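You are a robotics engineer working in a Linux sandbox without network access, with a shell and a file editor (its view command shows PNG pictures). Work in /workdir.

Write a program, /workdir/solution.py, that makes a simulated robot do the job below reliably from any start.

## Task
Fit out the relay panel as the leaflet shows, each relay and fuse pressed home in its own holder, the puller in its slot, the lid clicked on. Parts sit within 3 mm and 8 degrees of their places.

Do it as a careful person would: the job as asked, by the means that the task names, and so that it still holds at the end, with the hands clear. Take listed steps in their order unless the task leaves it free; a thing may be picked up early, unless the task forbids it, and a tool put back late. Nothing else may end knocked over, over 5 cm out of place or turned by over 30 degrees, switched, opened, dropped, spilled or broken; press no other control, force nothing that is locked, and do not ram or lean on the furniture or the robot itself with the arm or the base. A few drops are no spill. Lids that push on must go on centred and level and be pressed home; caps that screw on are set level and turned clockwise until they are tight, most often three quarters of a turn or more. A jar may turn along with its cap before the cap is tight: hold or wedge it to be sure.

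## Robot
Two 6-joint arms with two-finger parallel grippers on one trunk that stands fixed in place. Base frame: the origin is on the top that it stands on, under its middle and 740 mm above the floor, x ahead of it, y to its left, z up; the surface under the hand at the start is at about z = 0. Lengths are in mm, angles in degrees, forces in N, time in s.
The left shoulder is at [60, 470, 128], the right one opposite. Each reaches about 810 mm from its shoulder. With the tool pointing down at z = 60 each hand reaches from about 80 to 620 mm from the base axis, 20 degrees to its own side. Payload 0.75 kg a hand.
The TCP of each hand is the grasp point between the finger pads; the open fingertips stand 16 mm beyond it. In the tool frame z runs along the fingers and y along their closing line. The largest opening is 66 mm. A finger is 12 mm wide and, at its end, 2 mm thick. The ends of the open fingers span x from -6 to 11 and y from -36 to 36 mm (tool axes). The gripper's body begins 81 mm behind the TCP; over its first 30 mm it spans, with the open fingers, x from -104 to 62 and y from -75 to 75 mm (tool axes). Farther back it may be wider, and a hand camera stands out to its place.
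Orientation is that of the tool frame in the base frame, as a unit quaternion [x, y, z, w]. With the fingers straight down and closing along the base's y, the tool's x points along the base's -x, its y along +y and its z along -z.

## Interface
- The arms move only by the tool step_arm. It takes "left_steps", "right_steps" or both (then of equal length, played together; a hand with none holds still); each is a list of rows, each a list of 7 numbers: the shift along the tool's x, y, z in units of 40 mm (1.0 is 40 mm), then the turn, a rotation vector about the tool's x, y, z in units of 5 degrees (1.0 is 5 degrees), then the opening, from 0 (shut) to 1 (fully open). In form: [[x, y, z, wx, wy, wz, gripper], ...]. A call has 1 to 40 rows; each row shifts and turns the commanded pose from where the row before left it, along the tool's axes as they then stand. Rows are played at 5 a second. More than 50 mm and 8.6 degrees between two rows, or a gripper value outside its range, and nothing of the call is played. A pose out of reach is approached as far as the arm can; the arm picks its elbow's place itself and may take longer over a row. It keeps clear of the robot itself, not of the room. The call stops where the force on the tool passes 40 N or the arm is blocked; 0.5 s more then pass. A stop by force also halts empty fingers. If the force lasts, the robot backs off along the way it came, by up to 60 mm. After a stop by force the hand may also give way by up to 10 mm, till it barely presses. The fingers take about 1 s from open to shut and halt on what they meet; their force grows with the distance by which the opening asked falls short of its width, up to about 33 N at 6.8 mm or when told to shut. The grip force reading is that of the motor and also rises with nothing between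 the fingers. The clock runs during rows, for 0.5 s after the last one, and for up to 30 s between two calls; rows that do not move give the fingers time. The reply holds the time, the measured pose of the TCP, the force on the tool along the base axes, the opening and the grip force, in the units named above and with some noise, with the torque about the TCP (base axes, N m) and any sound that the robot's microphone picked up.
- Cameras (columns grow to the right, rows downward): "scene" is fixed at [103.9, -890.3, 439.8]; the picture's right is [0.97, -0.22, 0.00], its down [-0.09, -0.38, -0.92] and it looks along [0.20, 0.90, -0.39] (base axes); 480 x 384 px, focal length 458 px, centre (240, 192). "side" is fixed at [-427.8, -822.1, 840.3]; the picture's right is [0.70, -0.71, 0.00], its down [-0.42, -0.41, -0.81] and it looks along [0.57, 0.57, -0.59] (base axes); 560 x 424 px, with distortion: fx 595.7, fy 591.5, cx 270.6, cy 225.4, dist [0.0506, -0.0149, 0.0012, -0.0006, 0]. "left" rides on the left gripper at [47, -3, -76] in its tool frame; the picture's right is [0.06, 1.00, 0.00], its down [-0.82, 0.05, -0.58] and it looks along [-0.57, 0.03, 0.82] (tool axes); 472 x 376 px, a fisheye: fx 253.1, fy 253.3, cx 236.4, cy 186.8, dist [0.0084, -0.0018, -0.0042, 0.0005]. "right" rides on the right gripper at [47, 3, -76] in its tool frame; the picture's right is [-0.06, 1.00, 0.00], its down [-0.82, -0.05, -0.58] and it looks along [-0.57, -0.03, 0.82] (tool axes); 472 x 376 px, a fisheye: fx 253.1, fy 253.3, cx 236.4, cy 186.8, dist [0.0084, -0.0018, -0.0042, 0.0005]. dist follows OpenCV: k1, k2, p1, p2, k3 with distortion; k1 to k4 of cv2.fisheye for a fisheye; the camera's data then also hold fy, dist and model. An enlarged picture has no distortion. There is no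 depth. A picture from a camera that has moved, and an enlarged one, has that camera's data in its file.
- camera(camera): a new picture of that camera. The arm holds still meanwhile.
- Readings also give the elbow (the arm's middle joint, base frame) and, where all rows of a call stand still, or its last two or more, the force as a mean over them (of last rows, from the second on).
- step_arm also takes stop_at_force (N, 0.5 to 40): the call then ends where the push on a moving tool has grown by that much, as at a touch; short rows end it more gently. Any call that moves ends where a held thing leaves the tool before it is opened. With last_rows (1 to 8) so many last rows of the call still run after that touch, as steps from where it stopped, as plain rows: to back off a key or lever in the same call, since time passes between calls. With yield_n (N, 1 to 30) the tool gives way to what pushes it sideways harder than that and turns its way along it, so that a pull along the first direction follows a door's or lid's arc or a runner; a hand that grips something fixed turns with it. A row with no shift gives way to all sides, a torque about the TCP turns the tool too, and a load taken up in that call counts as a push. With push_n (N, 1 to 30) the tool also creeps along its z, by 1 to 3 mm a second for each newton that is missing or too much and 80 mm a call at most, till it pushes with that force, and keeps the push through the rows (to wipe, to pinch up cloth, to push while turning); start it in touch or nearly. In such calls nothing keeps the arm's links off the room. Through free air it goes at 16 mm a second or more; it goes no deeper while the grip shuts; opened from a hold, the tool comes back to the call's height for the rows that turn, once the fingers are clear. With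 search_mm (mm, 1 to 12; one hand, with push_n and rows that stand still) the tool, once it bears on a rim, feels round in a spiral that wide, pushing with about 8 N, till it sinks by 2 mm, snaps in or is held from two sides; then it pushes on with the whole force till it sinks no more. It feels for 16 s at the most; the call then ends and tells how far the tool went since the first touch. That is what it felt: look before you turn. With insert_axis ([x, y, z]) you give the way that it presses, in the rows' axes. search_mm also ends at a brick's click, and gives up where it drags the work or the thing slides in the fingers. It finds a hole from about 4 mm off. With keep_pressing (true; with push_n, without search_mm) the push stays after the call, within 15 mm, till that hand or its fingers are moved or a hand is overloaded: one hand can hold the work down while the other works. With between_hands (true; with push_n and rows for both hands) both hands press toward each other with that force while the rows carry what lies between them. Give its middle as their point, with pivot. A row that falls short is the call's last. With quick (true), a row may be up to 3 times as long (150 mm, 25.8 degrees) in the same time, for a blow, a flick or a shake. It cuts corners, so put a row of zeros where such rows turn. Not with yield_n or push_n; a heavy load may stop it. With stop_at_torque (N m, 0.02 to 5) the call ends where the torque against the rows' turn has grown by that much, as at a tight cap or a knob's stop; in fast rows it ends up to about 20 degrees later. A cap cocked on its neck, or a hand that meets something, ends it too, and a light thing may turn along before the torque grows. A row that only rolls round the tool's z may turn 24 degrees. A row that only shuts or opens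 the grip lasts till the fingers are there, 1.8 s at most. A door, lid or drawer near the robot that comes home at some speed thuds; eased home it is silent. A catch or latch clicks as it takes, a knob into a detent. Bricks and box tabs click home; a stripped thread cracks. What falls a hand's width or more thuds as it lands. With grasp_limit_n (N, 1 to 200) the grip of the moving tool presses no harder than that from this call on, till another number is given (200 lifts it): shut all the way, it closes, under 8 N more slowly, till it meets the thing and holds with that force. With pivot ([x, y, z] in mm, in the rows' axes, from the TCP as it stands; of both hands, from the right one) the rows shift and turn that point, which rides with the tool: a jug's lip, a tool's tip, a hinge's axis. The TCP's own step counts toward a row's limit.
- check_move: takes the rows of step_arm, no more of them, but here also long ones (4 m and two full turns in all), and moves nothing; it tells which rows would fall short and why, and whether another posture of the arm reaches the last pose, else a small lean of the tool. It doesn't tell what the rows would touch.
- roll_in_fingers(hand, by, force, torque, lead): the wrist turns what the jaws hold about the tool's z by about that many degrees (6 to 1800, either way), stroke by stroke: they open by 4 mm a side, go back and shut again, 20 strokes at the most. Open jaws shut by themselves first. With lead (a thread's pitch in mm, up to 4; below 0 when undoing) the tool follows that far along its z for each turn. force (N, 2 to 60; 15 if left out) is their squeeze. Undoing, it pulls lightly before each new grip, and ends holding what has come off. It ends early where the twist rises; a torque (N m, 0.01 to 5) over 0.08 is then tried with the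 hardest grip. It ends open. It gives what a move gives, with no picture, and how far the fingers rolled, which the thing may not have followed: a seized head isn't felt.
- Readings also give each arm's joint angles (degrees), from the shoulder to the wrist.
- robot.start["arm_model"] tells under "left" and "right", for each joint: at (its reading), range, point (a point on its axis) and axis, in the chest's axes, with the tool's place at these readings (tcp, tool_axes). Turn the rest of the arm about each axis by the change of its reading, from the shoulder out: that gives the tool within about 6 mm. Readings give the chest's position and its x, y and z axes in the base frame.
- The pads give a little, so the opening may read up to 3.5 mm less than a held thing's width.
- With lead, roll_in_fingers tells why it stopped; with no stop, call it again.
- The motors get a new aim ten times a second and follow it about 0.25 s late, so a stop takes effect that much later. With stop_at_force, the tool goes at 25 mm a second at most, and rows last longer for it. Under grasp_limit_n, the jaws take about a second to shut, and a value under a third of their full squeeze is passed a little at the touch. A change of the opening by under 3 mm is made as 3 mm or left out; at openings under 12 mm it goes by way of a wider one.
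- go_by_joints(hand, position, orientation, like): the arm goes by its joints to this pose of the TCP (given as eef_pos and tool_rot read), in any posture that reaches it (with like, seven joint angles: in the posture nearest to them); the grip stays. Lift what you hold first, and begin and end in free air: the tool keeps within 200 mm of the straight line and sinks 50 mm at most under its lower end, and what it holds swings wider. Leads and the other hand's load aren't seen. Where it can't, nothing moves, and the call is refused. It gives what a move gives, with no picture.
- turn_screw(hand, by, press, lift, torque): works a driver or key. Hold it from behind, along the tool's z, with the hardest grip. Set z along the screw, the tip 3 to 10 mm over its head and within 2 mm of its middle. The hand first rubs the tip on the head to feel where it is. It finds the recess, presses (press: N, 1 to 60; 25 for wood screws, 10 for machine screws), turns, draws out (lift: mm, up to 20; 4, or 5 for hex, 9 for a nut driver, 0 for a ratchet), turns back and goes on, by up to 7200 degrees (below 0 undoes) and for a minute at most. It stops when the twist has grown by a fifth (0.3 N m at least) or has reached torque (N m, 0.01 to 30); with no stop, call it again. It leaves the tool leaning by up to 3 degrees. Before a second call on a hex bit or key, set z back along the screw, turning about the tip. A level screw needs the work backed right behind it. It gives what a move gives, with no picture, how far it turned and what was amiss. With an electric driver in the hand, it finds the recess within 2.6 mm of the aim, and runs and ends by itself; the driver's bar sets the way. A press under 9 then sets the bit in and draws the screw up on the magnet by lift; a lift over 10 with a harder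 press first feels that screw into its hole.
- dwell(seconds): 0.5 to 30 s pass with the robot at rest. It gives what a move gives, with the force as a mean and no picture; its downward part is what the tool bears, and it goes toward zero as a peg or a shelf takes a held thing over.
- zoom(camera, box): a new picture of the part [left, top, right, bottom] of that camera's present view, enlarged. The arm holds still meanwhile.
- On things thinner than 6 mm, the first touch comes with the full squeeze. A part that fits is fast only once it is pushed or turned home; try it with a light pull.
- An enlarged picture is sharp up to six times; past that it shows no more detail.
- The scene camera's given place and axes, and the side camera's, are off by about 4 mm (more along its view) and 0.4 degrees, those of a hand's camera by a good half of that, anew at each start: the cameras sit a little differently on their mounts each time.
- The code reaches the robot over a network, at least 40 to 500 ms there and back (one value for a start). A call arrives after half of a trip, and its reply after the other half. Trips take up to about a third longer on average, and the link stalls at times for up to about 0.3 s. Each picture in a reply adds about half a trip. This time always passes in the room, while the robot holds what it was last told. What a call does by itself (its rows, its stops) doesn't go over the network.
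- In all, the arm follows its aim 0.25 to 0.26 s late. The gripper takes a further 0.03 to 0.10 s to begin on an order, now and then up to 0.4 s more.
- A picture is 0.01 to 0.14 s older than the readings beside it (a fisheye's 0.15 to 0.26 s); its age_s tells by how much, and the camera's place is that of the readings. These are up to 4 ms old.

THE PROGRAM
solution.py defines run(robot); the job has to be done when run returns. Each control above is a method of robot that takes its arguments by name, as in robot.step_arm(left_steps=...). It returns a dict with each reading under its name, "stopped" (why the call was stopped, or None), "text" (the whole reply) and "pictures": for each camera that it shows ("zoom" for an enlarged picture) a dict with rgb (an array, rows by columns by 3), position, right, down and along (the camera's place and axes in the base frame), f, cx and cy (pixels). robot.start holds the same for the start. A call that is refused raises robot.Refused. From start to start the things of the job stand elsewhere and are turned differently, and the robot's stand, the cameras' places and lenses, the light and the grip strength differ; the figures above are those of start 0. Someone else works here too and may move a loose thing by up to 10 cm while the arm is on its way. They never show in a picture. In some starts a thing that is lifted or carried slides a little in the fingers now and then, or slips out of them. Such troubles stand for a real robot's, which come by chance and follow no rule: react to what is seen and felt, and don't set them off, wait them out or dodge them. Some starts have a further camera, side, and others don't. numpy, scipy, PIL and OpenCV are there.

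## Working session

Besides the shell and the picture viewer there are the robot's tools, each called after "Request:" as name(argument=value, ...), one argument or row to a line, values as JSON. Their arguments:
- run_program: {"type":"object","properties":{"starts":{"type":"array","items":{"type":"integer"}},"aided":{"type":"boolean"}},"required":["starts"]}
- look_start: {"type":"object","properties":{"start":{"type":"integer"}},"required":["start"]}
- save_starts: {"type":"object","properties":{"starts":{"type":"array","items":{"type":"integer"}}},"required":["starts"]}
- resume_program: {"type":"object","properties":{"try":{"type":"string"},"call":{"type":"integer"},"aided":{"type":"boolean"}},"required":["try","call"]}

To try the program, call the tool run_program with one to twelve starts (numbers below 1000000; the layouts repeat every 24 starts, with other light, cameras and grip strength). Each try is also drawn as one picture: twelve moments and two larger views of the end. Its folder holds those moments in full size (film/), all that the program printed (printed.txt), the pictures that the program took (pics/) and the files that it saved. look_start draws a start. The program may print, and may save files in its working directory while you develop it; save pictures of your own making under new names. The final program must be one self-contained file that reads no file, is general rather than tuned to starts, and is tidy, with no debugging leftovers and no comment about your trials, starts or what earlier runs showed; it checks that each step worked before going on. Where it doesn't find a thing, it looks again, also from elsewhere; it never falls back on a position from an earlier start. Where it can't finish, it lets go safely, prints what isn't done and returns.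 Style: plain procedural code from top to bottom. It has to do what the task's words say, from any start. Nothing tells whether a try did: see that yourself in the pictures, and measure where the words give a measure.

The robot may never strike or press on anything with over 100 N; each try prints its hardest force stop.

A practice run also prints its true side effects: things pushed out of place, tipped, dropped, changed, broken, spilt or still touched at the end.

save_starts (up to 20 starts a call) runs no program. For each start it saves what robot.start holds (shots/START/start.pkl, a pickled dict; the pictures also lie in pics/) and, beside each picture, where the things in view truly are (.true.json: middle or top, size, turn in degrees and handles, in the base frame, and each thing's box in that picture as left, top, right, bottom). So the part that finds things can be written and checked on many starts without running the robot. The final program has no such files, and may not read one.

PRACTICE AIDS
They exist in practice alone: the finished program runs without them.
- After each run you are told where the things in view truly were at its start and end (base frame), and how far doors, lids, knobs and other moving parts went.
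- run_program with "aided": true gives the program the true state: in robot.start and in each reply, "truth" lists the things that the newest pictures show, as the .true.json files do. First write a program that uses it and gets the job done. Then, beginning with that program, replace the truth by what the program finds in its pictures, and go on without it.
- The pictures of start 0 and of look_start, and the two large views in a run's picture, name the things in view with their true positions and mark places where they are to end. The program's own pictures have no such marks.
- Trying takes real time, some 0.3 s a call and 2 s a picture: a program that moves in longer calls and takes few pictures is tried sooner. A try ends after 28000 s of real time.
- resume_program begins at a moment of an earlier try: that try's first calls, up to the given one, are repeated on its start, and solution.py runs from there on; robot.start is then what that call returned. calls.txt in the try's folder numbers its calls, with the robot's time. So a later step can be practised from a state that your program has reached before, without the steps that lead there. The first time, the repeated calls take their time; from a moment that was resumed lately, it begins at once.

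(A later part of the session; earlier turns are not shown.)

```bash
cd /workdir/dev; cat src/40_room* src/50_survey*
```

```text
# ---------------------------------------------------------------- keeping clear
# Everything on the table is a box: a pose and half sizes.

ROOM = {}
PARTS = []


def box(frame, low, high):
    low, high = np.array(low, float), np.array(high, float)
    return frame @ shifted(np.eye(4), (low + high) / 2), (high - low) / 2


def furnish():
    """Puts the robot's own body, the panel and walls around the table into the room."""
    P, base = PANEL["pose"], np.eye(4)
    ROOM.update(
        body=[box(pose(ry(np.radians(-20)), 0), (-30, -30, 0), (30, 30, 600)), box(base, (-45, -45, 0), (45, 45, 45))]
        + [box(base, (-10, y - 70, 0), (130, y + 70, 170)) for y in (470, -470)]
        + [box(pose(rz(turn), [60, y, 0]), (-100, -42, 0), (100, 42, 20)) for y in (470, -470) for turn in np.arange(4) * np.pi / 4],
        walls=[box(P, (425, -900, -34), (525, 900, 900))] + [box(base, (-500, y - 50, 0), (900, y + 50, 900)) for y in (725, -725)],
        panel=[box(P, (-68, -116, -34), (68, 116, -6)), box(P, (-64, -112, -6), (64, 112, COLLAR_HEIGHT))],
        plate=[box(P, (-74.5, -145, -34), (74.5, 145, -28))],
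        bolts=[box(P, (x - 5.5, y - 5.5, -28), (x + 5.5, y + 5.5, -24)) for x in (-60, 60) for y in (-133, 133)],
        glands=[box(P, (68, y - 8, -26), (84, y + 8, -9)) for y in (70, 35, -61)])


def finger_section(z):
    """The finger's x range, and its inner and outer face counted from the pad, at a height along the tool."""
    back = 16 - z
    return (max(-1.8 - 0.38 * back, -27), 8.2 + 0.21 * back if back < 52 else 28), (0.05 * back, min(2 + 0.35 * back, 25))


def finger_points():
    points = []
    for z in (16, 13, 10, 6, 2, -3, -8, -14, -20, -28, -36, -44, -52, -62, -72):
        xs, ys = finger_section(z)
        points += [lattice(np.linspace(*xs, 4), ys, [z]), lattice(xs, [np.mean(ys)], [z])]
    return np.concatenate(points)


FINGER = finger_points()
PALM = np.concatenate([
    lattice([-27, 0, 27], np.linspace(-75, 75, 9), [-79, -100]),
    lattice([62], [-10, 10], [-82]), lattice([52], [-10, 10], [-70]), lattice([40], [-10, 10], [-79]),
    lattice([-101], [-23, 0, 23], [-96]), lattice([-111], [-23, 0, 23], [-118]), lattice([-80], [-23, 0, 23], [-105, -130]),
    lattice([-60], [-23, 23], [-113]),
    [[45 * np.cos(a), 45 * np.sin(a), z] for a in np.arange(8) * np.pi / 4 for z in (-135, -175, -220)]])


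def hand_points(opening):
    half = FINGER + [0, opening / 2, 0]
    return np.concatenate([half, half * [1, -1, 1], PALM])


def part_boxes(part):
    """The boxes of a part, or one that surely holds it if only its place is known."""
    (w, t, body), (x, y, length) = KINDS[part["kind"]]["body"], blade_block(part["kind"])
    if part["pose"] is None:
        half, height = body / 2 + 0.7 * length + 3, w if part["kind"] == "micro" else t
        return [box(shifted(np.eye(4), part["place"]), (-half, -half, -t / 2), (half, half, height - t / 2 + 2))]
    return [box(part["pose"], (-w / 2, -t / 2, 0), (w / 2, t / 2, body)), box(part["pose"], (-x, -y, -length), (x, y, 0))]


def arm_boxes(hand, q):
    _, roots, _ = chain(hand, q + ARM[hand]["offsets"])
    T, boxes = tool_at(hand, q), []
    for low, high in zip(roots[1:3], roots[2:4]):
        axes = np.linalg.svd([high - low])[2].T
        boxes.append((pose(axes, (low + high) / 2), np.array([175, 40, 40.0])))
    return boxes + [box(T, (-27, -45, -79), (28, 45, 16)), box(T, (-30, -75, -135), (30, 75, -79)),
                    box(T, (-111, -25, -135), (62, 25, -70)), box(T, (-45, -45, -235), (45, 45, -135))]


def obstacles(without=None, more=(), loose=True):
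    boxes = [b for group in ROOM.values() for b in group] + list(more)
    for part in PARTS if loose else []:
        if part is not without and part["place"] is not None:
            boxes += part_boxes(part)
    frames = np.array([inv(frame) for frame, _ in boxes])
    return frames[:, :3, :3], frames[:, :3, 3], np.array([half for _, half in boxes])


def box_distance(local, half):
    out = np.abs(local) - half
    return np.linalg.norm(np.maximum(out, 0), axis=-1) + np.minimum(out.max(-1), 0)


def distances(points, boxes, within=60.0):
    """Each point's distance to the nearest box, up to a limit."""
    R, t, half = boxes
    middle = (points.min(0) + points.max(0)) / 2
    near = box_distance(R @ middle + t, half) < np.linalg.norm(points.max(0) - middle) + within
    if not near.any():
        return np.full(len(points), within)
    local = points @ R[near].transpose(0, 2, 1) + t[near, None]
    return np.minimum(box_distance(local, half[near, None]).min(0), within)


def from_foot(hand, points):
    """How far points lie outside the eight-sided room that the robot keeps free around an arm's foot."""
    x, y, z = np.moveaxis(np.abs(points - shoulder(hand) * [1, 1, 0]), -1, 0)
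    return np.maximum.reduce([x - 106, y - 100, 0.707 * (x + y) - 110, z - 85])


def foot_room(hand, q, points):
    return from_foot(hand, apply(forward(hand, q), points)).min()


def clearance(hand, q, boxes, points, margins=0.0):
    """How near the tool's points and the forearm come to the boxes, the table or the arm's foot."""
    _, roots, T = chain(hand, q + ARM[hand]["offsets"])
    tool = apply(ARM[hand]["foot"] @ T, points)
    forearm = np.linspace(roots[2], roots[3], 8)
    return min((np.minimum(distances(tool, boxes), tool[:, 2]) - margins).min(), distances(forearm, boxes, 110).min() - 50,
               foot_room(hand, q, points) + 2 if from_foot(hand, T[:3, 3]) < 150 else np.inf)


def way_to(hand, goal, boxes, points, margin):
    """Joint angles to pass through so that the hand keeps clear of everything; None if there is no such way."""
    start = ARM[hand]["q"]
    ends = [(q, tool_at(hand, q)[:3, 3], clearance(hand, q, boxes, points)) for q in (start, goal)]

    def is_clear(a, b):
        for q in joint_path(hand, a, b, 20, 5):
            here = tool_at(hand, q)[:3, 3]
            needed = min([margin] + [room - 1 + 0.15 * np.linalg.norm(here - place) for _, place, room in ends])
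            if clearance(hand, q, boxes, points) < needed:
                return False
        return True

    def raised(q, by):
        T = tool_at(hand, q)
        for inward in (0, 0.5, 1.5):
            toward = (shoulder(hand) - T[:3, 3]) * [1, 1, 0]
            above = joints_for(hand, shifted(T, by * (UP + inward * toward / np.linalg.norm(toward))))
            if within_limits(above):
                return above
        return q

    if ends[1][2] < -3:
        return None
    home = home_joints(hand)
    routes = [[goal]]
    for by in (40, 90, 160):
        first, last = raised(start, by), raised(goal, by)
        routes += [[first, goal], [last, goal], [first, last, goal]]
    routes += [[first, home, last, goal], [home, goal]]
    for route in routes:
        if all(is_clear(a, b) for a, b in zip([start] + route, route)):
            return route
    return None


def other_than(hand):
    return HANDS[1 - HANDS.index(hand)]


def travel(hand, T, held=None, rest=1, margin=22.0, beside=False):
    """Takes the hand through free air to a pose, beside the other arm or with that one sent home first."""
    goal, other = joints_for(hand, T), other_than(hand)
    if not within_limits(goal):
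        return False
    if not ARM[hand]["known"]:
        resync(hand)
    if not beside and not go_home(other) and go_home(hand, held):
        go_home(other)
    points = hand_points(max(ARM[hand]["width"], 66 * ARM[hand]["grip"]))
    if held is not None:
        points = np.concatenate([points, apply(held["in_hand"], part_points(held["kind"]))])
    route = way_to(hand, goal, obstacles(held, arm_boxes(other, ARM[other]["q"])), points, margin)
    if route is None:
        return False
    path = [q for a, b in zip([ARM[hand]["q"]] + route, route) for q in joint_path(hand, a, b)]
    return follow(hand, path, rest)


def home_joints(hand):
    return joints_for(hand, pose(DOWN, [290, 450 * SIDE[hand], 250]))


def go_home(hand, held=None):
    home = home_joints(hand)
    return np.abs(ARM[hand]["q"] - home)[:3].max() < 0.1 or travel(hand, tool_at(hand, home), held, rest=0, beside=True)


def viewing(target, R, distance, aim=(-0.66, 0, 0.75)):
    """The tool pose that has the target so far before the camera, just beyond the fingertips."""
    return pose(R, np.asarray(target) - R @ (np.array(aim) * distance + LENS))


def go_to_view(hand, target, distance, unlike=(), slant=0.0):
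    """Puts the camera over a point, as nearly upright (or at the given slant) as the arm and the room allow."""
    boxes, points, choices = obstacles(), hand_points(66), []
    ARM[hand]["grip"] = 1.0
    for yaw in range(0, 360, 20):
        for tilt in (-10, 5, 20, 32, 42, 55):
            for lean in (0, -20, 20):
                for far in (1.0, 1.4):
                    T = viewing(target, tool_turn(yaw, tilt, lean), distance * far)
                    q = joints_for(hand, T)
                    if within_limits(q, JOINT_RESERVE + 2):
                        ray = (apply(T, LENS) - target) / (distance * far)
                        cost = abs(np.degrees(np.arccos(min(ray[2], 1))) - slant) + 50 * (far - 1)
                        cost += 0.25 * np.degrees(np.abs(q - ARM[hand]["q"])).max()
                        cost += sum(max(0, 80 - 200 * np.linalg.norm(ray - seen)) for seen in unlike)
                        choices.append((cost, len(choices), T, q, ray))
    for _, _, T, q, ray in sorted(choices)[:150]:
        if clearance(hand, q, boxes, points) > 24 and travel(hand, T, rest=2):
            return ray
    return None


# ---------------------------------------------------------------- the map of the table
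# Every wide picture is laid on the table's plane in units of the table's own colour. Their median
# shows each thing's footprint, free of glare, shadows and what stands in the way.

MAP_LOW, MAP_SHAPE, CELL = np.array([-60.0, -600.0]), (400, 600), 2.0
GRID = lattice(*[MAP_LOW[k] + CELL * np.arange(MAP_SHAPE[k]) for k in (0, 1)], [0]).reshape(*MAP_SHAPE, 3)
MAP = {}


def cells_of(points):
    return tuple(np.clip(np.int32((points[..., :2] - MAP_LOW) / CELL + 0.5), 0, np.array(MAP_SHAPE) - 1).T)


def under(boxes, points=GRID, grow=0.0):
    """The height of the boxes over points of the table; zero where there is none."""
    height = np.zeros(np.shape(points)[:-1])
    for frame, half in boxes:
        covered = np.all(np.abs(apply(inv(frame), points))[..., :2] < half[:2] + grow, -1)
        height = np.maximum(height, covered * (frame[2, 3] + half[2]))
    return height


def floor_at(points):
    return under(ROOM["plate"] + ROOM["panel"] + ROOM["racks"], points)


def finger_mask(picture, opening, grow=3):
    """The pixels that the hand's own fingers cover."""
    to_camera = inv(camera_of(picture)) @ tool_at(picture["hand"], picture["q"])
    mask = np.zeros(picture["rgb"].shape[:2], np.uint8)
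    levels = np.unique(FINGER[:, 2])
    for side in (1, -1):
        for low, high in zip(levels, levels[1:]):
            slab = FINGER[(FINGER[:, 2] >= low) & (FINGER[:, 2] <= high)]
            seen = apply(to_camera, (slab + [0, opening / 2, 0]) * [1, side, 1])
            if picture.get("model") == "fisheye" or seen[:, 2].min() > 5:
                cv2.fillConvexPoly(mask, cv2.convexHull(project(picture, seen).astype(np.int32)), 1)
    return cv2.dilate(mask, np.ones((2 * grow + 1, 2 * grow + 1), np.uint8)) > 0


def table_tint(pictures):
    """The colour cast of the bare table in a camera's pictures."""
    colours = np.concatenate([p["rgb"][::6, ::6].reshape(-1, 3) for p in pictures]).astype(np.float32)
    light = colours.mean(1)
    pale = (light > 0.7 * np.percentile(light, 80)) & (colours.max(1) < 245) & (np.ptp(colours, axis=1) < 0.45 * light)
    return np.median(colours[pale] / light[pale, None], 0)


def unburnt(picture):
    """The picture as floats, with the table's cast given back to what is overexposed to white."""
    rgb, tint = picture["rgb"].astype(np.float32), ARM[picture["hand"]]["tint"]
    neutral = (rgb / tint).max(2, keepdims=True) * tint
    return np.where((rgb > 250) & np.all(rgb > 0.92 * np.minimum(neutral, 255), 2, keepdims=True), neutral, rgb)


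def table_shade(image, usable, size, tint):
    """The bare table's colour at each pixel of an image, shadows included."""
    light = image.mean(2)
    level = np.percentile(light[usable], 80)
    bare = usable & (np.ptp(image / tint, axis=2) < 0.16 * light) & (light > 0.4 * level)
    weight = cv2.GaussianBlur(np.float32(bare), (0, 0), size) + 1e-3
    filled = np.where(bare, light, (cv2.GaussianBlur(np.float32(light * bare), (0, 0), size) + 1e-3 * level) / weight)
    return cv2.medianBlur(np.uint8(filled / 1.25), 4 * int(size / 1.5) + 1)[..., None] * 1.25 * tint + 1.0


def lay_out(picture, ground):
    """A wide picture on the map: its colours against the table's, and how much each cell counts."""
    C = camera_of(picture)
    seen = apply(inv(C), ground)
    pixels = project(picture, seen)
    hidden = sample(np.uint8(finger_mask(picture, picture["opening"], 6)), pixels) > 0
    distance = np.linalg.norm(seen, axis=2)
    steep = (C[2, 3] - ground[..., 2]) / distance
    usable = inside(picture, pixels, 3) & ~hidden & (seen[..., 2] > 0.45 * distance) & (steep > 0.5)
    for hand in HANDS:
        usable &= np.hypot(*(ground - shoulder(hand)).transpose(2, 0, 1)[:2]) > 70
    image = sample(unburnt(picture), pixels)
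    if usable.sum() < 500:
        return np.zeros((*MAP_SHAPE, 4), np.float32), np.zeros(MAP_SHAPE, np.float32)
    colours = np.float32(image / table_shade(image, usable, 14, ARM[picture["hand"]]["tint"]))
    edges = np.abs(ndimage.gaussian_laplace(np.log(image.mean(2) + 10), 1.0))
    edges = cv2.GaussianBlur(np.minimum(edges / 0.03, 1), (0, 0), 2)
    return np.dstack([colours, edges]), np.float32(usable * steep ** 4 * (300 / distance))


def draw_map(pictures):
    ground = GRID + (floor_at(GRID)[..., None] + 4) * UP
    colours, weights = map(np.array, zip(*[lay_out(picture, ground) for picture in pictures]))
    total = weights.sum(0)
    result = np.ones((*MAP_SHAPE, 4), np.float32)
    for k in range(4):
        order = np.argsort(colours[..., k], 0)
        middle = (np.cumsum(np.take_along_axis(weights, order, 0), 0) >= total / 2).argmax(0)
        result[..., k] = np.take_along_axis(colours[..., k], np.take_along_axis(order, middle[None], 0), 0)[0]
    result[total == 0] = (1, 1, 1, 0)
    MAP.update(colours=result[..., :3], edges=result[..., 3], wrong=[(name, place, 0.45) for name, place, _ in MAP.get("wrong", [])])


def match_rectangle(scores, size, turns, allowed, filled):
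    """The score and the frame of the best place for a rectangle, be it filled or a mere outline."""
    reach = int(np.hypot(*size) / 2 / CELL) + 5
    points = lattice(*[CELL * np.arange(-reach, reach + 1)] * 2, [0]).reshape(2 * reach + 1, -1, 3)
    best = (-np.inf, None)
    for turn in np.radians(turns):
        out = (np.abs(points @ rz(turn))[..., :2] - np.array(size) / 2).max(-1)
        kernel = np.exp(-(out / 2.5) ** 2) if not filled else -out * np.exp(-(out / 5) ** 2)
        found = cv2.filter2D(np.float32(scores), -1, np.float32(kernel / kernel[kernel > 0].sum()), borderType=cv2.BORDER_CONSTANT)
        _, score, _, (j, i) = cv2.minMaxLoc(found, np.uint8(allowed))
        if score > best[0]:
            best = (score, pose(rz(turn), GRID[i, j]))
    return best


def dark_lines():
    light = MAP["colours"].mean(2)
    return np.clip(cv2.morphologyEx(light, cv2.MORPH_BLACKHAT, np.ones((7, 7), np.uint8)), 0, 0.2) * (light > 0.4) / 0.2


def find_leaflet():
    """Puts the leaflet into the room; tells whether its foot showed."""
    ahead = apply(inv(PANEL["pose"]), GRID)[..., 0]
    score, frame = match_rectangle(dark_lines(), (0, 416), np.arange(-25, 25.1, 0.5), (ahead > 120) & (ahead < 300), False)
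    MAP["leaflet"] = frame
    ROOM["leaflet"] = [box(frame @ pose(ry(np.radians(22)), 0), (-4, -216, -70), (170, 216, 320))]
    return score > 0.25


def find_racks():
    """Puts the two racks into the room; tells whether they showed."""
    wood, aside, racks = likeness(MAP["colours"], "wood"), apply(inv(PANEL["pose"]), GRID)[..., 1], []
    for side, size in ((-1, (92, 227)), (1, (84, 201))):
        turn = turn_of(match_rectangle(wood, size, np.arange(-90, 90, 3), side * aside > 60, True)[1])[2]
        score, frame = match_rectangle(wood, size, turn + np.arange(-2, 2.1, 0.5), side * aside > 60, True)
        if score < 0.25:
            return False
        racks.append(box(frame, (-size[0] / 2, -size[1] / 2, 0), (size[0] / 2, size[1] / 2, 17)))
    ROOM["racks"] = racks
    return True


def spot_lid(lid):
    """Gives the lid the pose in which its outline shows on the map."""
    taken = under([box(MAP["leaflet"], (-5, -215, 0), (400, 215, 1))] + ROOM["racks"] + ROOM["plate"], grow=3) > 0
    room = cv2.distanceTransform(np.uint8(~taken), cv2.DIST_L2, 3) * CELL
    allowed = (room > 55) & (GRID[..., 0] > 100) & (np.abs(GRID[..., 1]) < 540)
    score, frame = match_rectangle(dark_lines() * ~taken, (230, 134), np.arange(0, 180, 1.5), allowed, False)
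    if score > 0.25:
        set_pose(lid, shifted(frame, UP * blade_block("lid")[2]))


def spot_puller(puller):
    """Expects the puller upright in a corner of the left rack: the near inner one, and every third time the opposite one."""
    puller["guesses"] = puller.get("guesses", 0) + 1
    frame = ROOM["racks"][1][0] @ pose(rz(np.pi * (puller["guesses"] % 3 == 0)), 0)
    set_pose(puller, pose(frame[:3, :3] @ rz(np.pi / 2), apply(frame, [-22, -76, 0]) * [1, 1, 0] + 4 * UP))


def set_pose(part, T):
    part.update(pose=T, place=None if T is None else middle_of(part["kind"], T))


def open_ground():
    """Where loose parts can show on the map."""
    x, y, _ = GRID.transpose(2, 0, 1)
    lid = [b for part in PARTS if part["kind"] == "lid" and part["pose"] is not None for b in part_boxes(part)]
    behind, aside, _ = apply(inv(MAP["leaflet"]), GRID).transpose(2, 0, 1)
    free = (under(ROOM["glands"], grow=1) + under(ROOM["seated"], grow=5) + under(lid, grow=12) == 0)
    free &= (behind < -5) | (np.abs(aside) > 220 + 0.3 * behind)
    free &= (np.abs(y) < 560) & (x > -35) & (x < PANEL["pose"][0, 3] + 385) & (np.hypot(np.maximum(x, 0), y) > 58)
    return free & (np.minimum(*[from_foot(hand, GRID) for hand in HANDS]) > 2) & ((x > 60) | (np.abs(y) < 358))


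def map_likeness(colour):
    """How much each cell of the map looks like a part of that colour, and not like what it lies on.
    Since glare can wash a colour out, any thing on the bare table looks a little like every part."""
    colours = MAP["colours"]
    on_panel, on_plate, on_rack = [under(ROOM[name], grow=by) > 0 for name, by in (("panel", 7), ("plate", 3), ("racks", 3))]
    (hue, saturation), light = hue_of(colours), colours.max(-1)
    if colour in HUES:
        alike = likeness(colours, colour) * ~(on_rack & (np.abs(hue - 26) < 12))
        alike *= {"brown": ramp(light, 1.0, 0.8), "orange": ramp(light, 0.6, 0.85)}.get(colour, 1)
    else:
        alike = {"black": ramp(light, 0.7, 0.35) * ~on_panel,
                 "white": (0.4 * ramp(light, 0.75, 0.9) + 0.6 * ramp(light, 0.95, 1.1)) * (under(ROOM["bolts"], grow=2) == 0),
                 "grey": ramp(light - 0.2 * on_plate, 0.2, 0.4) * (0.4 + 0.6 * ramp(light, 1.0, 0.9))}[colour]
        alike = alike * np.maximum(ramp(saturation, 0.6, 0.4), ramp(light, 0.25, 0.17))
    if colour == "blue":
        excess = colours[..., 2] - colours[..., 0]
        alike *= np.where(on_plate, ramp(excess / np.percentile(excess[on_plate & ~on_panel], 70), 1.3, 1.9), 1)
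    edges = cv2.morphologyEx(MAP["edges"], cv2.MORPH_CLOSE, np.ones((9, 9), np.uint8))
    solid = ramp(edges, 0.25, 0.55) if colour in HUES else ramp(edges, 0.4, 0.75)
    bare = under(ROOM["plate"] + ROOM["racks"] + ROOM["glands"], grow=9) == 0
    return np.where(on_plate | on_rack, alike * np.where(on_panel, 0.35, 0.7), solid * np.maximum(alike, 0.28 * bare))


def spot_parts():
    """Gives each part that has no place yet the spot of the map that looks most like it, the clear cases first."""
    free, r, likenesses = open_ground(), np.hypot(*np.mgrid[-16:17, -16:17]) * CELL, {}
    for least in (np.inf, 0.4, 0.12):
        for part in sorted(PARTS, key=lambda p: (p["colour"] not in HUES, -KINDS[p["kind"]]["blob"])):
            radius, colour = KINDS[part["kind"]]["blob"], part["colour"]
            if part["place"] is None and part["kind"] != "lid" and least < np.inf:
                if colour not in likenesses:
                    likenesses[colour] = map_likeness(colour)
                disc, ring = r <= radius, np.abs(r - 1.5 * radius - 10) < 3
                scores = cv2.filter2D(np.float32(likenesses[colour] * free), -1, np.float32(disc / disc.sum() - ring / ring.sum()))
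                for _, place, trust in [spot for spot in MAP["wrong"] if spot[0] == part["name"]]:
                    scores[np.linalg.norm((GRID - place)[..., :2], axis=2) < 20] *= trust
                i, j = np.unravel_index(cv2.GaussianBlur(scores, (0, 0), 1.5).argmax(), MAP_SHAPE)
                if scores[i, j] > least:
                    part["place"] = GRID[i, j] + UP * (floor_at(GRID[i, j]) + KINDS[part["kind"]]["body"][1] / 2)
                    part["score"] = scores[i, j]  # dev
            if part["place"] is not None and part["kind"] != "lid":
                free &= np.linalg.norm((GRID - part["place"])[..., :2], axis=2) > radius + 12


def wipe(part):
    """Takes a part that has been picked up off the map."""
    gone = np.linalg.norm((GRID - part["place"])[..., :2], axis=2) < KINDS[part["kind"]]["blob"] + 14
    MAP["colours"][gone], MAP["edges"][gone] = 1.0, 0.0
```

```bash
cd /workdir/dev; cat src/55_fit* src/60_look*
```

```text
# ---------------------------------------------------------------- fitting a part's edges to pictures

OUTLINES = {}
PULLER_BLOCKS = [((0, 0, 10), (12, 8, 20)), ((4.7, 0, 28), (2.6, 8, 16)), ((-4.7, 0, 28), (2.6, 8, 16))]
MERIT = np.array([1, 0.25, 0.5, 0.25])


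def outline(kind):
    """The part's edges in short pieces: middle, direction, length, the two faces that meet there."""
    if kind not in OUTLINES:
        size = KINDS[kind]
        axes, pieces = np.eye(3), []
        for middle, extent in PULLER_BLOCKS if kind == "puller" else [(UP * size["body"][2] / 2, size["body"])]:
            half = np.array(extent) / 2 - size["round"]
            for k in range(3):
                count = int(np.clip(half[k] / 3, 1, 4))
                length = max(2 * half[k] - 1, 1.2) / count
                for a, b in ((1, 1), (1, -1), (-1, 1), (-1, -1)):
                    first, second = a * axes[k - 1], b * axes[k - 2]
                    for along in (np.arange(count) - (count - 1) / 2) * length:
                        place = middle + (first + second) * half + along * axes[k]
                        if kind != "puller" or not (abs(place[2] - 20) < 1 and abs(place[0]) > 3):
                            pieces.append((place, axes[k], length, first, second, False))
        width, x, y, length = size["blades"]
        for root in np.unique(lattice([-x, x], [-y, y], [0]), axis=0) if width else []:
            pieces.append((root - length * UP, axes[0], width - 2.5, -UP, -UP, True))
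            for side in (axes[0], -axes[0]):
                for depth in (0.27, 0.65):
                    pieces.append((root + side * width / 2 - depth * length * UP, UP, 0.38 * length, side, side, True))
        OUTLINES[kind] = [np.array(column) for column in zip(*pieces)]
    return OUTLINES[kind]


def hue_of(colours):
    """Hue (degrees) and saturation in linear light, where glare and shade leave the hue alone."""
    light = np.maximum(colours, 1e-3) ** 2.2
    a, b = light[..., 0] - (light[..., 1] + light[..., 2]) / 2, (light[..., 1] - light[..., 2]) * 0.866
    return np.degrees(np.arctan2(b, a)), np.hypot(a, b) / light.max(-1)


def ramp(values, zero, one):
    return np.clip((values - zero) / (one - zero), 0, 1)


def likeness(colours, colour):
    """How much colours, given against the table's, look like the named one."""
    hue, saturation = hue_of(colours)
    light = colours.max(-1)
    if colour == "black":
        return ramp(light, 0.6, 0.35) * np.maximum(ramp(saturation, 0.6, 0.4), ramp(light, 0.2, 0.12))
    if colour == "grey":
        return ramp(light, 0.97, 0.85) * ramp(light, 0.2, 0.3) * ramp(saturation, 0.4, 0.25)
    if colour == "white":
        return ramp(colours.min(-1), 1.0, 1.08) * ramp(saturation, 0.4, 0.25)
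    middle, spread = HUES[colour]
    return ramp(np.abs((hue - middle + 180) % 360 - 180), 1.3 * spread, 0.8 * spread) * ramp(saturation, 0.15, 0.4)


def prepared(picture, colour, on_table=True):
    """A picture made ready for edge fitting: log colours, likeness to the part's colour, and where it is free."""
    rgb = unburnt(picture)
    free = ~finger_mask(picture, picture["opening"], 4)
    tint = ARM[picture["hand"]]["tint"]
    if on_table:
        small = cv2.resize(rgb, None, fx=0.25, fy=0.25, interpolation=cv2.INTER_AREA)
        usable = cv2.resize(np.uint8(free), small.shape[1::-1], interpolation=cv2.INTER_NEAREST) > 0
        shade = cv2.resize(np.float32(table_shade(small, usable, 24, tint)), rgb.shape[1::-1])
    else:
        shade = 150 * tint
    colours = np.float32(cv2.GaussianBlur(rgb, (0, 0), 1.5) / shade)
    alike = likeness(colours, colour) * (on_table or colour in HUES)
    return dict(picture=picture, camera=camera_of(picture), free=np.float32(free), colours=colours,
                image=np.float32(np.dstack([np.log(cv2.GaussianBlur(rgb, (0, 0), 0.7) + 20), alike])))


def seen_edges(kind, eye):
    """The pieces of edge that show from a point in the part's frame, with their outward direction."""
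    middle, along, length, first, second, blade = outline(kind)
    ray = eye - middle
    ray /= np.linalg.norm(ray, axis=1)[:, None]
    out = np.cross(along, ray)
    across = np.linalg.norm(out, axis=1)
    out *= (np.sign(np.sum(out * (first + second), 1) + 1e-9) / (across + 1e-9))[:, None]
    facing = np.stack([np.sum(first * ray, 1), np.sum(second * ray, 1)])
    rim = (facing.max(0) > 0) & (facing.min(0) <= 0) & ~blade
    crease = (facing.min(0) > 0.12) & ~blade
    radius = KINDS[kind]["round"]
    middle = middle + radius * (rim[:, None] * out + crease[:, None] * (first + second) * 0.707)
    half = np.array(KINDS[kind]["body"]) / 2 + 0.3
    enter = (np.array([-half, half])[:, None] + UP * (half[2] - 0.3) - middle) / (ray + 1e-9)
    covered = (enter.min(0).max(1) < enter.max(0).min(1)) & (enter.max(0).min(1) > 0)
    shown = (rim | crease | (blade & ~covered)) & (across > 0.3)
    return middle[shown], along[shown], length[shown] * across[shown], out[shown], rim[shown], blade[shown]


def behind_fingers(points, eye, opening):
    """Which points, given in a tool's frame, that tool's fingers hide from the eye."""
    lengths = np.linalg.norm(eye - points, axis=1, keepdims=True)
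    rays = (eye - points) / lengths
    steps = np.clip(np.sum((-20 * UP - points) * rays, 1, keepdims=True) + np.arange(-60, 60, 1.5), 0, lengths - 15)
    x, y, z = (points[:, None] + rays[:, None] * steps[..., None]).transpose(2, 0, 1)
    back, out = 16 - z, np.abs(y) - opening / 2
    return ((back > -1) & (x > -2.8 - 0.38 * back) & (x < 9.2 + 0.21 * back)
            & (out > 0.05 * back - 0.2) & (out < 3 + 0.35 * back)).any(1)


def search_edges(view, kind, T, reach):
    """Looks across each piece of edge for the step in the picture; gives how far off it is and how clear."""
    to_camera = inv(view["camera"]) @ T
    middle, along, length, out, rim, blade = seen_edges(kind, inv(to_camera)[:3, 3])
    centre, beside, onward = project(view["picture"], apply(to_camera, [middle, middle + 0.5 * out, middle + 0.5 * along]))
    step = max(reach / 10, 0.1)
    offsets = np.arange(-14, 15) * step
    spots = centre[:, None] + 2 * (onward - centre)[:, None] * (length[:, None] * np.linspace(-0.4, 0.4, 6))[..., None]
    pixels = spots[:, :, None] + 2 * (beside - centre)[:, None, None] * offsets[:, None]
    profile = sample(view["image"], pixels.reshape(-1, 29, 2)).reshape(-1, 6, 29, 4).mean(1)
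    free = (sample(view["free"], spots) * inside(view["picture"], spots, 3)).min(1) > 0.5
    if "holder" in view:
        to_tool = inv(view["holder"])
        free &= ~behind_fingers(apply(to_tool @ T, middle), apply(to_tool, view["camera"][:3, 3]), view["opening"])
    change = (profile[:, 5:26] + profile[:, 6:27] - profile[:, 3:24] - profile[:, 2:23])[..., :3] / 2
    strength = np.linalg.norm(change, axis=2)
    strength = np.maximum(strength - np.median(strength, axis=1, keepdims=True), 0)
    clear = strength / (strength + 0.12)
    summed = np.cumsum(np.pad(profile[..., 3], ((0, 0), (1, 0))), 1)
    falls = (summed[:, 4:25] - summed[:, :21] - summed[:, 9:30] + summed[:, 5:26]) / 4
    merit = (clear * (1 + np.where(rim[:, None], 1.0, 0.0) * falls) + 0.05 * strength) * (1 - 0.4 * np.linspace(-1, 1, 21) ** 2)
    best = np.clip(merit.argmax(1), 1, 19)
    low, top, high = np.take_along_axis(strength, best[:, None] + [-1, 0, 1], 1).T
    offset = (best - 10 + np.clip(0.5 * (high - low) / np.maximum(2 * top - low - high, 1e-6), -0.5, 0.5)) * step
    pick = np.arange(len(best)), best
    return dict(middle=middle, out=out, offset=offset, length=length * free, clear=clear[pick], falls=falls[pick],
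                rim=rim, blade=blade, alike=profile[:, :6, 3].mean(1))


def fit_part(views, kind, T, reaches, prior=None, blades=True):
    """Moves the part's pose onto the edges. prior: a pose, and its spread in the part's axes (mm, degrees)."""
    centre = shifted(np.eye(4), UP * KINDS[kind]["body"][2] / 2)
    anchor, spread = prior or (T, [8, 8, 8, 15, 15, 15])
    for reach in reaches:
        found = [search_edges(view, kind, T, reach) for view in views]
        e = {key: np.concatenate([f[key] for f in found]) for key in found[0]}
        rows = np.c_[e["out"], np.radians(np.cross(e["middle"] - centre[:3, 3], e["out"]))]
        trust = np.where(e["rim"], 1.0, np.where(e["blade"], 0.5 * blades, 0.25)) * e["clear"] ** 2 * e["length"] / 6
        strayed = inv(anchor @ centre) @ T @ centre
        strayed, stiff = np.r_[strayed[:3, 3], turn_of(strayed)], 1 / np.array(spread, float) ** 2
        scale, move = 0.1 + 0.2 * reach, np.zeros(6)
        for _ in range(4):
            weight = trust / (scale ** 2 + (rows @ move - e["offset"]) ** 2)
            move = np.linalg.solve(rows.T * weight @ rows + np.diag(stiff), rows.T @ (weight * e["offset"]) - stiff * strayed)
        T = T @ centre @ twist(move) @ inv(centre)
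    return T


def judge(views, kind, T):
    """Shares of the outline, the inner edges and the blades that lie on steps, and of the body that has its colour."""
    found = [search_edges(view, kind, T, 1.2) for view in views]
    e = {key: np.concatenate([f[key] for f in found]) for key in found[0]}
    hit = e["clear"] * np.exp(-(e["offset"] / 0.6) ** 2)

    def share(values, which):
        return float(np.sum((values * e["length"])[which]) / (np.sum(e["length"][which]) + 5))

    return np.array([share(hit, e["rim"]), share(hit, ~e["rim"] & ~e["blade"]), share(hit, e["blade"]), share(e["alike"], e["rim"])])


def lying(kind, x, y, floor, heading, on_edge=False):
    """The pose of a part on its side: x, y of the body's middle, heading from the blades to the head."""
    w, t, body = KINDS[kind]["body"]
    R = rz(np.radians(heading)) @ np.array([[0, 0, 1], [1, 0, 0], [0, 1, 0.0]]) @ rz(np.pi / 2 * on_edge)
    return pose(R, np.array([x, y, floor + (w if on_edge else t) / 2]) - R[:, 2] * body / 2)


def same_box(kind, T):
    """All the poses that put a body of about this shape in the same place."""
    size, centre = np.array(KINDS[kind]["body"]), shifted(np.eye(4), UP * KINDS[kind]["body"][2] / 2)
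    poses = []
    for R in Rotation.create_group("O").as_matrix().round():
        if np.abs(np.abs(R) @ size - size).max() < 3.5 and R[:, 0].sum() > 0:
            poses.append(T @ centre @ pose(R, 0) @ inv(centre))
    return poses


def locate(views, kind, place, floor=0.0, thorough=False):
    """The pose of a part near a place, and how well it agrees with the pictures."""
    def merit(T):
        return judge(views, kind, T) @ MERIT

    flat = [8, 8, 8, 4, 15, 4] if len(views) > 1 else [8, 1, 8, 1, 15, 1]
    starts = [(lying(kind, *place[:2], floor, heading), flat) for heading in range(0, 90 if kind == "cube" else 180, 22)]
    if thorough:
        chance = np.random.default_rng(0)
        centre = shifted(np.eye(4), UP * KINDS[kind]["body"][2] / 2)
        for count in range(60):
            T = lying(kind, *place[:2], floor + 3, chance.uniform(0, 360), kind != "cube" and count % 6 == 0)
            if count % 6 == 1:
                T = pose(rz(chance.uniform(0, np.pi)), [*place[:2], floor])
            tilt = 25 if kind == "cube" else 14
            starts.append((T @ centre @ twist(chance.normal(0, [5, 2, 5, tilt, 0, tilt])) @ inv(centre), [8, 8, 8, 15, 15, 15]))
    bodies = []
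    for T, spread in starts:
        for reach in (8, 6, 4, 3, 2):
            T = fit_part(views, kind, T, [reach], (T, spread), blades=False)
        bodies.append((judge(views, kind, T) @ [1, 0.25, 0, 0.25], len(bodies), T))
    poses, tried = [], []
    for _, _, T in sorted(bodies, reverse=True)[:5]:
        corners = apply(T, body_corners(kind))
        if all(np.linalg.norm(corners[:, None] - other, axis=2).min(1).max() > 3 for other in tried):
            tried.append(corners)
            poses += [fit_part(views, kind, turned, (2.5, 1.5, 1, 1)) for turned in same_box(kind, T)]
    merits = [merit(T) for T in poses]
    best = int(np.argmax(merits))
    rivals = [m for m, T in zip(merits, poses) if np.abs(T[:3, 0] @ poses[best][:3, 0]) < 0.8 or T[:3, 2] @ poses[best][:3, 2] < 0.8]
    return poses[best], merits[best], merits[best] - max(rivals)


def recentred(views, kind, place):
    """The middle of the patch of the part's colour that lies nearest to a place."""
    patch = lattice(*[np.arange(-30, 31.0)] * 2, [0]).reshape(61, 61, 3) + place
    alike = np.prod([sample(v["image"][..., 3], project(v["picture"], apply(inv(v["camera"]), patch))) + 0.05 for v in views], 0)
    alike = np.maximum(alike ** (1 / len(views)) - 0.2, 0)
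    for _ in range(6):
        weight = alike * (np.linalg.norm(patch - place, axis=2) < KINDS[kind]["blob"] + 7)
        place = (np.tensordot(weight, patch, 2) + 20 * place) / (weight.sum() + 20)
    return place


def body_colour(views, kind, T):
    """The colour of the part's best lit face, against the table's, in the view with the least glare."""
    size, colours = np.array(KINDS[kind]["body"]), []
    axis = int(np.abs(T[2, :3]).argmax())
    face = lattice(*[[np.sign(T[2, k]) * 0.5] if k == axis else np.linspace(-0.35, 0.35, 7) for k in range(3)])
    for view in views:
        pixels = project(view["picture"], apply(inv(view["camera"]) @ T, (face + UP / 2) * size))
        colours.append(np.median(sample(view["colours"], pixels[None])[0], 0))
    return min(colours, key=np.min)


def body_hue(views, kind, T):
    """The hue of the part's vivid pixels that aren't overexposed; None if there are too few."""
    hues = []
    for view in views:
        corners = project(view["picture"], apply(inv(view["camera"]) @ T, body_corners(kind)))
        mask = cv2.fillConvexPoly(np.zeros_like(view["free"]), cv2.convexHull(corners.astype(np.int32)), 1) * view["free"]
        unclipped = cv2.dilate(view["picture"]["rgb"].max(2), np.ones((3, 3), np.uint8)) < 250
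        hue, saturation = hue_of(view["colours"][(mask > 0) & unclipped])
        hues += list(np.exp(1j * np.radians(hue[saturation > 0.6])))
    return np.degrees(np.angle(np.mean(hues))) if len(hues) > 30 else None


# ---------------------------------------------------------------- looking

# yaw, tilt, distance and sideways aim of the views from which an arm learns its errors
PANEL_VIEWS = ((90, 20, 260, 30), (90, 50, 260, 30), (90, 35, 180, -30), (135, 30, 210, 30), (180, 10, 200, 40),
               (20, 35, 190, 50), (-10, 10, 230, 50), (-90, -15, 230, 50), (-110, -30, 280, 30))
TABLE_VIEWS = ((120, 110), (130, 300), (300, 480), (330, 270), (470, 130), (540, 380))


def view_table(hand, spots):
    pictures = []
    for x, y in spots:
        if go_to_view(hand, np.array([x, y * SIDE[hand], 0.0]), 320) is not None:
            pictures.append(photo(hand))
    return pictures


def get_bearings():
    """Finds the panel, learns each arm's errors from it and maps the table; tells whether all that worked."""
    PANEL["pose"] = pose(np.eye(3), [295, 0, PANEL_HEIGHT])
    furnish()
    ROOM.update(racks=[], seated=[], unseen=[box(np.eye(4), (-100, -700, 0), (800, 700, 62))],
                leaflet=[box(pose(ry(np.radians(20)), [438, 0, 0]), (0, -430, -50), (250, 190, 310))])
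    pictures = []
    for hand in HANDS:
        own, side = [], SIDE[hand]
        for yaw, tilt, distance, aside in PANEL_VIEWS:
            T = viewing(apply(PANEL["pose"], [0, aside * side, 0]), tool_turn(side * yaw, tilt), distance, (-0.57, 0, 0.82))
            if not travel(hand, T, rest=2, margin=15):
                continue
            own.append(photo(hand))
            first = not PANEL["sights"]
            seen = sight_panel(own[-1], 150, range(-18, 19, 3)) if first else sight_panel(own[-1], 40)
            if seen is not None:
                if first:
                    x, y, _, _, _, turn = twist_of(camera_of(own[-1]) @ inv(seen))
                    PANEL["pose"] = twist([x, y, PANEL_HEIGHT, 0, 0, turn])
                calibrate()
        if sum(sight["hand"] == hand for sight in PANEL["sights"]) < 3:
            return False
        wide = view_table(hand, TABLE_VIEWS)
        for picture in wide:
            sight_panel(picture, 20, least=15)
        calibrate()
        ARM[hand]["tint"] = table_tint(own + wide)
        pictures += own + wide
    say("sights", len(PANEL["sights"]), calibrate().std(), PANEL["pose"][:3, 3])  # dev
    furnish()
    draw_map(pictures)
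    if not (find_leaflet() and find_racks()):
        return False
    del ROOM["unseen"]
    spot_all()
    return True


def spot_all():
    for part in PARTS:
        set_pose(part, part["pose"])
        if part["kind"] == "lid":
            spot_lid(part)
        elif part["kind"] == "puller" and part["pose"] is None and not part.get("taken"):
            spot_puller(part)
    spot_parts()
    keep("map", map=np.uint8(np.clip(MAP["colours"] * 190, 0, 255)), st=state())  # dev


def survey():
    """Maps the table anew."""
    say("SURVEY")  # dev
    pictures = [picture for hand in HANDS for picture in view_table(hand, ((300, 40), (190, 20)) + TABLE_VIEWS)]
    if pictures:
        draw_map(pictures)
        find_racks()
        spot_all()


def colour_seen(views, kind, T):
    """Of the colours that such parts have, the one that this part shows."""
    colour = body_colour(views, kind, T)
    hue, saturation = hue_of(colour)
    names = sorted({colour_of(name) for name, its_kind, *_ in HOLDERS if its_kind == kind})
    if kind == "cube" and (saturation < 0.4 or colour.max() < 0.3):
        return "black" if colour.max() < 0.38 else "grey"
    if kind == "puller" or (kind == "mini" and saturation < 0.22):
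        return "white"
    telling, hue = {"red": -4, "orange": 12, "yellow": 46}, body_hue(views, kind, T) or hue
    return min((name for name in names if name in HUES), key=lambda name: abs((hue - telling.get(name, HUES[name][0]) + 180) % 360 - 180))


def is_level(T):
    return np.abs(T[2, :3]).max() > 0.9998


def levelled(views, part, T):
    """The pose made level, unless the part leans on something."""
    kind, middle = part["kind"], middle_of(part["kind"], T)
    if abs(T[2, 2]) > 0.8:
        return T
    on_edge = abs(T[2, 0]) > 0.7
    level = lying(kind, *middle[:2], floor_at(middle), np.degrees(np.arctan2(T[1, 2], T[0, 2])), on_edge)
    level = fit_part(views, kind, level, (2, 1.5, 1), (level, [0.3, 3, 3, 5, 0.1, 0.1] if on_edge else [3, 0.3, 3, 0.1, 5, 0.1]))
    propped = distances(apply(level, part_points(kind)), obstacles(part)).min() < 3
    return T if propped and (judge(views, kind, T) - judge(views, kind, level)) @ MERIT > 0.06 else level


def refit_upright(pictures, part):
    """The pose of the lid or the puller where it is thought to stand; None if it doesn't."""
    kind, views = part["kind"], [prepared(picture, part["colour"]) for picture in pictures]
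    poses = []
    for shift in lattice([-5, 0, 5], [-5, 0, 5], [0]):
        start = shifted(part["pose"], shift)
        poses.append(fit_part(views, kind, start, (5, 4, 3, 2, 1.5, 1, 0.7), (start, [8, 8, 0.5, 0.1, 0.1, 5])))
    merits = [judge(views, kind, T) @ MERIT for T in poses]
    say("upright", kind, max(merits), twist_of(inv(part["pose"]) @ poses[int(np.argmax(merits))]))  # dev
    return poses[int(np.argmax(merits))] if max(merits) > (0.5 if kind == "lid" else 0.36) else None


def recognise(pictures, part, thorough):
    """The kind, colour and pose of what lies at a part's place; None if nothing fits."""
    if part["kind"] in ("lid", "puller") and part["pose"] is not None and part["pose"][2, 2] > 0.9:
        T = refit_upright(pictures, part)
        return None if T is None else (part["kind"], part["colour"], T)
    colour, floor = part["colour"], float(floor_at(part["place"]))
    for _ in range(2):
        views, fits = [prepared(picture, colour) for picture in pictures], []
        for kind in sorted({part["kind"], "cube", "micro", "maxi", "mini"}, key=lambda k: (k != part["kind"], k)):
            place = recentred(views, kind, np.r_[part["place"][:2], floor + KINDS[kind]["body"][1] / 2])
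            fits.append((*locate(views, kind, place, floor, thorough and kind == part["kind"]), kind))
            if fits[0][1] > 1.0:
                break
        T, merit, lead, kind = max(fits, key=lambda fit: fit[1] + 0.25 * (fit[3] == "puller"))
        supposed, colour = colour, colour_seen(views, kind, T)
        if colour == supposed:
            break
    say("see", kind, colour, merit, lead, middle_of(kind, T))  # dev
    if merit + 0.25 * (kind == "puller") < (0.85 if thorough else 0.98) or lead < (0.02 if thorough else 0.07):
        return None
    return kind, colour, levelled(views, dict(part, kind=kind) if kind != part["kind"] else part, T)


def look_at(part):
    """Looks closely at a part's place; notes and gives the part that lies there, which may be another."""
    place, pictures, rays, found = part["place"], [], [], None
    for count in range(3):
        slant = 35 if part["kind"] in ("lid", "puller") else 25 * min(count, 1)
        for hand in sorted(HANDS, key=lambda h: -SIDE[h] * place[1]):
            ray = go_to_view(hand, place, 205, rays, slant)
            if ray is not None:
                rays.append(ray)
                pictures.append(photo(hand, place, 110 if part["kind"] == "lid" else 90))
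                break
        if count and pictures:
            found = recognise(pictures, part, count == 2)
            if found:
                break
    keep("look", pics=pictures, found=found, part=dict(part))  # dev
    if found and any(box_distance(apply(inv(frame), middle_of(found[0], found[2])), half) < 3.5 for frame, half in ROOM["seated"]):
        found = None
    twins = [other for other in PARTS if found and (other["kind"], other["colour"]) == found[:2]]
    set_pose(part, None)
    seen = min(twins, key=lambda other: (other is not part, other["pose"] is not None), default=None)
    if seen:
        middle = middle_of(found[0], found[2])
        for other in PARTS:
            if other["place"] is not None and np.linalg.norm((other["place"] - middle)[:2]) < 12:
                set_pose(other, None)
        set_pose(seen, found[2])
    if part["pose"] is None:
        MAP["wrong"].append((part["name"], place, 0.0))
    spot_parts()
    return seen


def suspects(name):
    """The parts whose places are worth a look: those of that name, then those that may have been mixed up with one."""
    for _ in range(2):
        spotted = [part for part in PARTS if part["name"] == name and part["place"] is not None]
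        if spotted:
            yield max(spotted, key=lambda part: (part.get("taken", False), part["pose"] is not None))
    alike = cv2.GaussianBlur(np.float32(map_likeness(colour_of(name))), (0, 0), 3)
    unsure = [part for part in PARTS if part["place"] is not None and part["pose"] is None]
    for part in sorted(unsure, key=lambda part: -alike[cells_of(part["place"])])[:4]:
        if part["place"] is not None:
            yield part


def find(name):
    """A loose part of that name with its pose freshly measured; None if there is none to be seen."""
    for turn in range(3):
        if turn:
            survey()
        for part in suspects(name):
            was_there = part["pose"] is not None
            seen = look_at(part)
            if seen and seen["name"] == name:
                return seen
            if was_there and not turn:
                break
    return None
```

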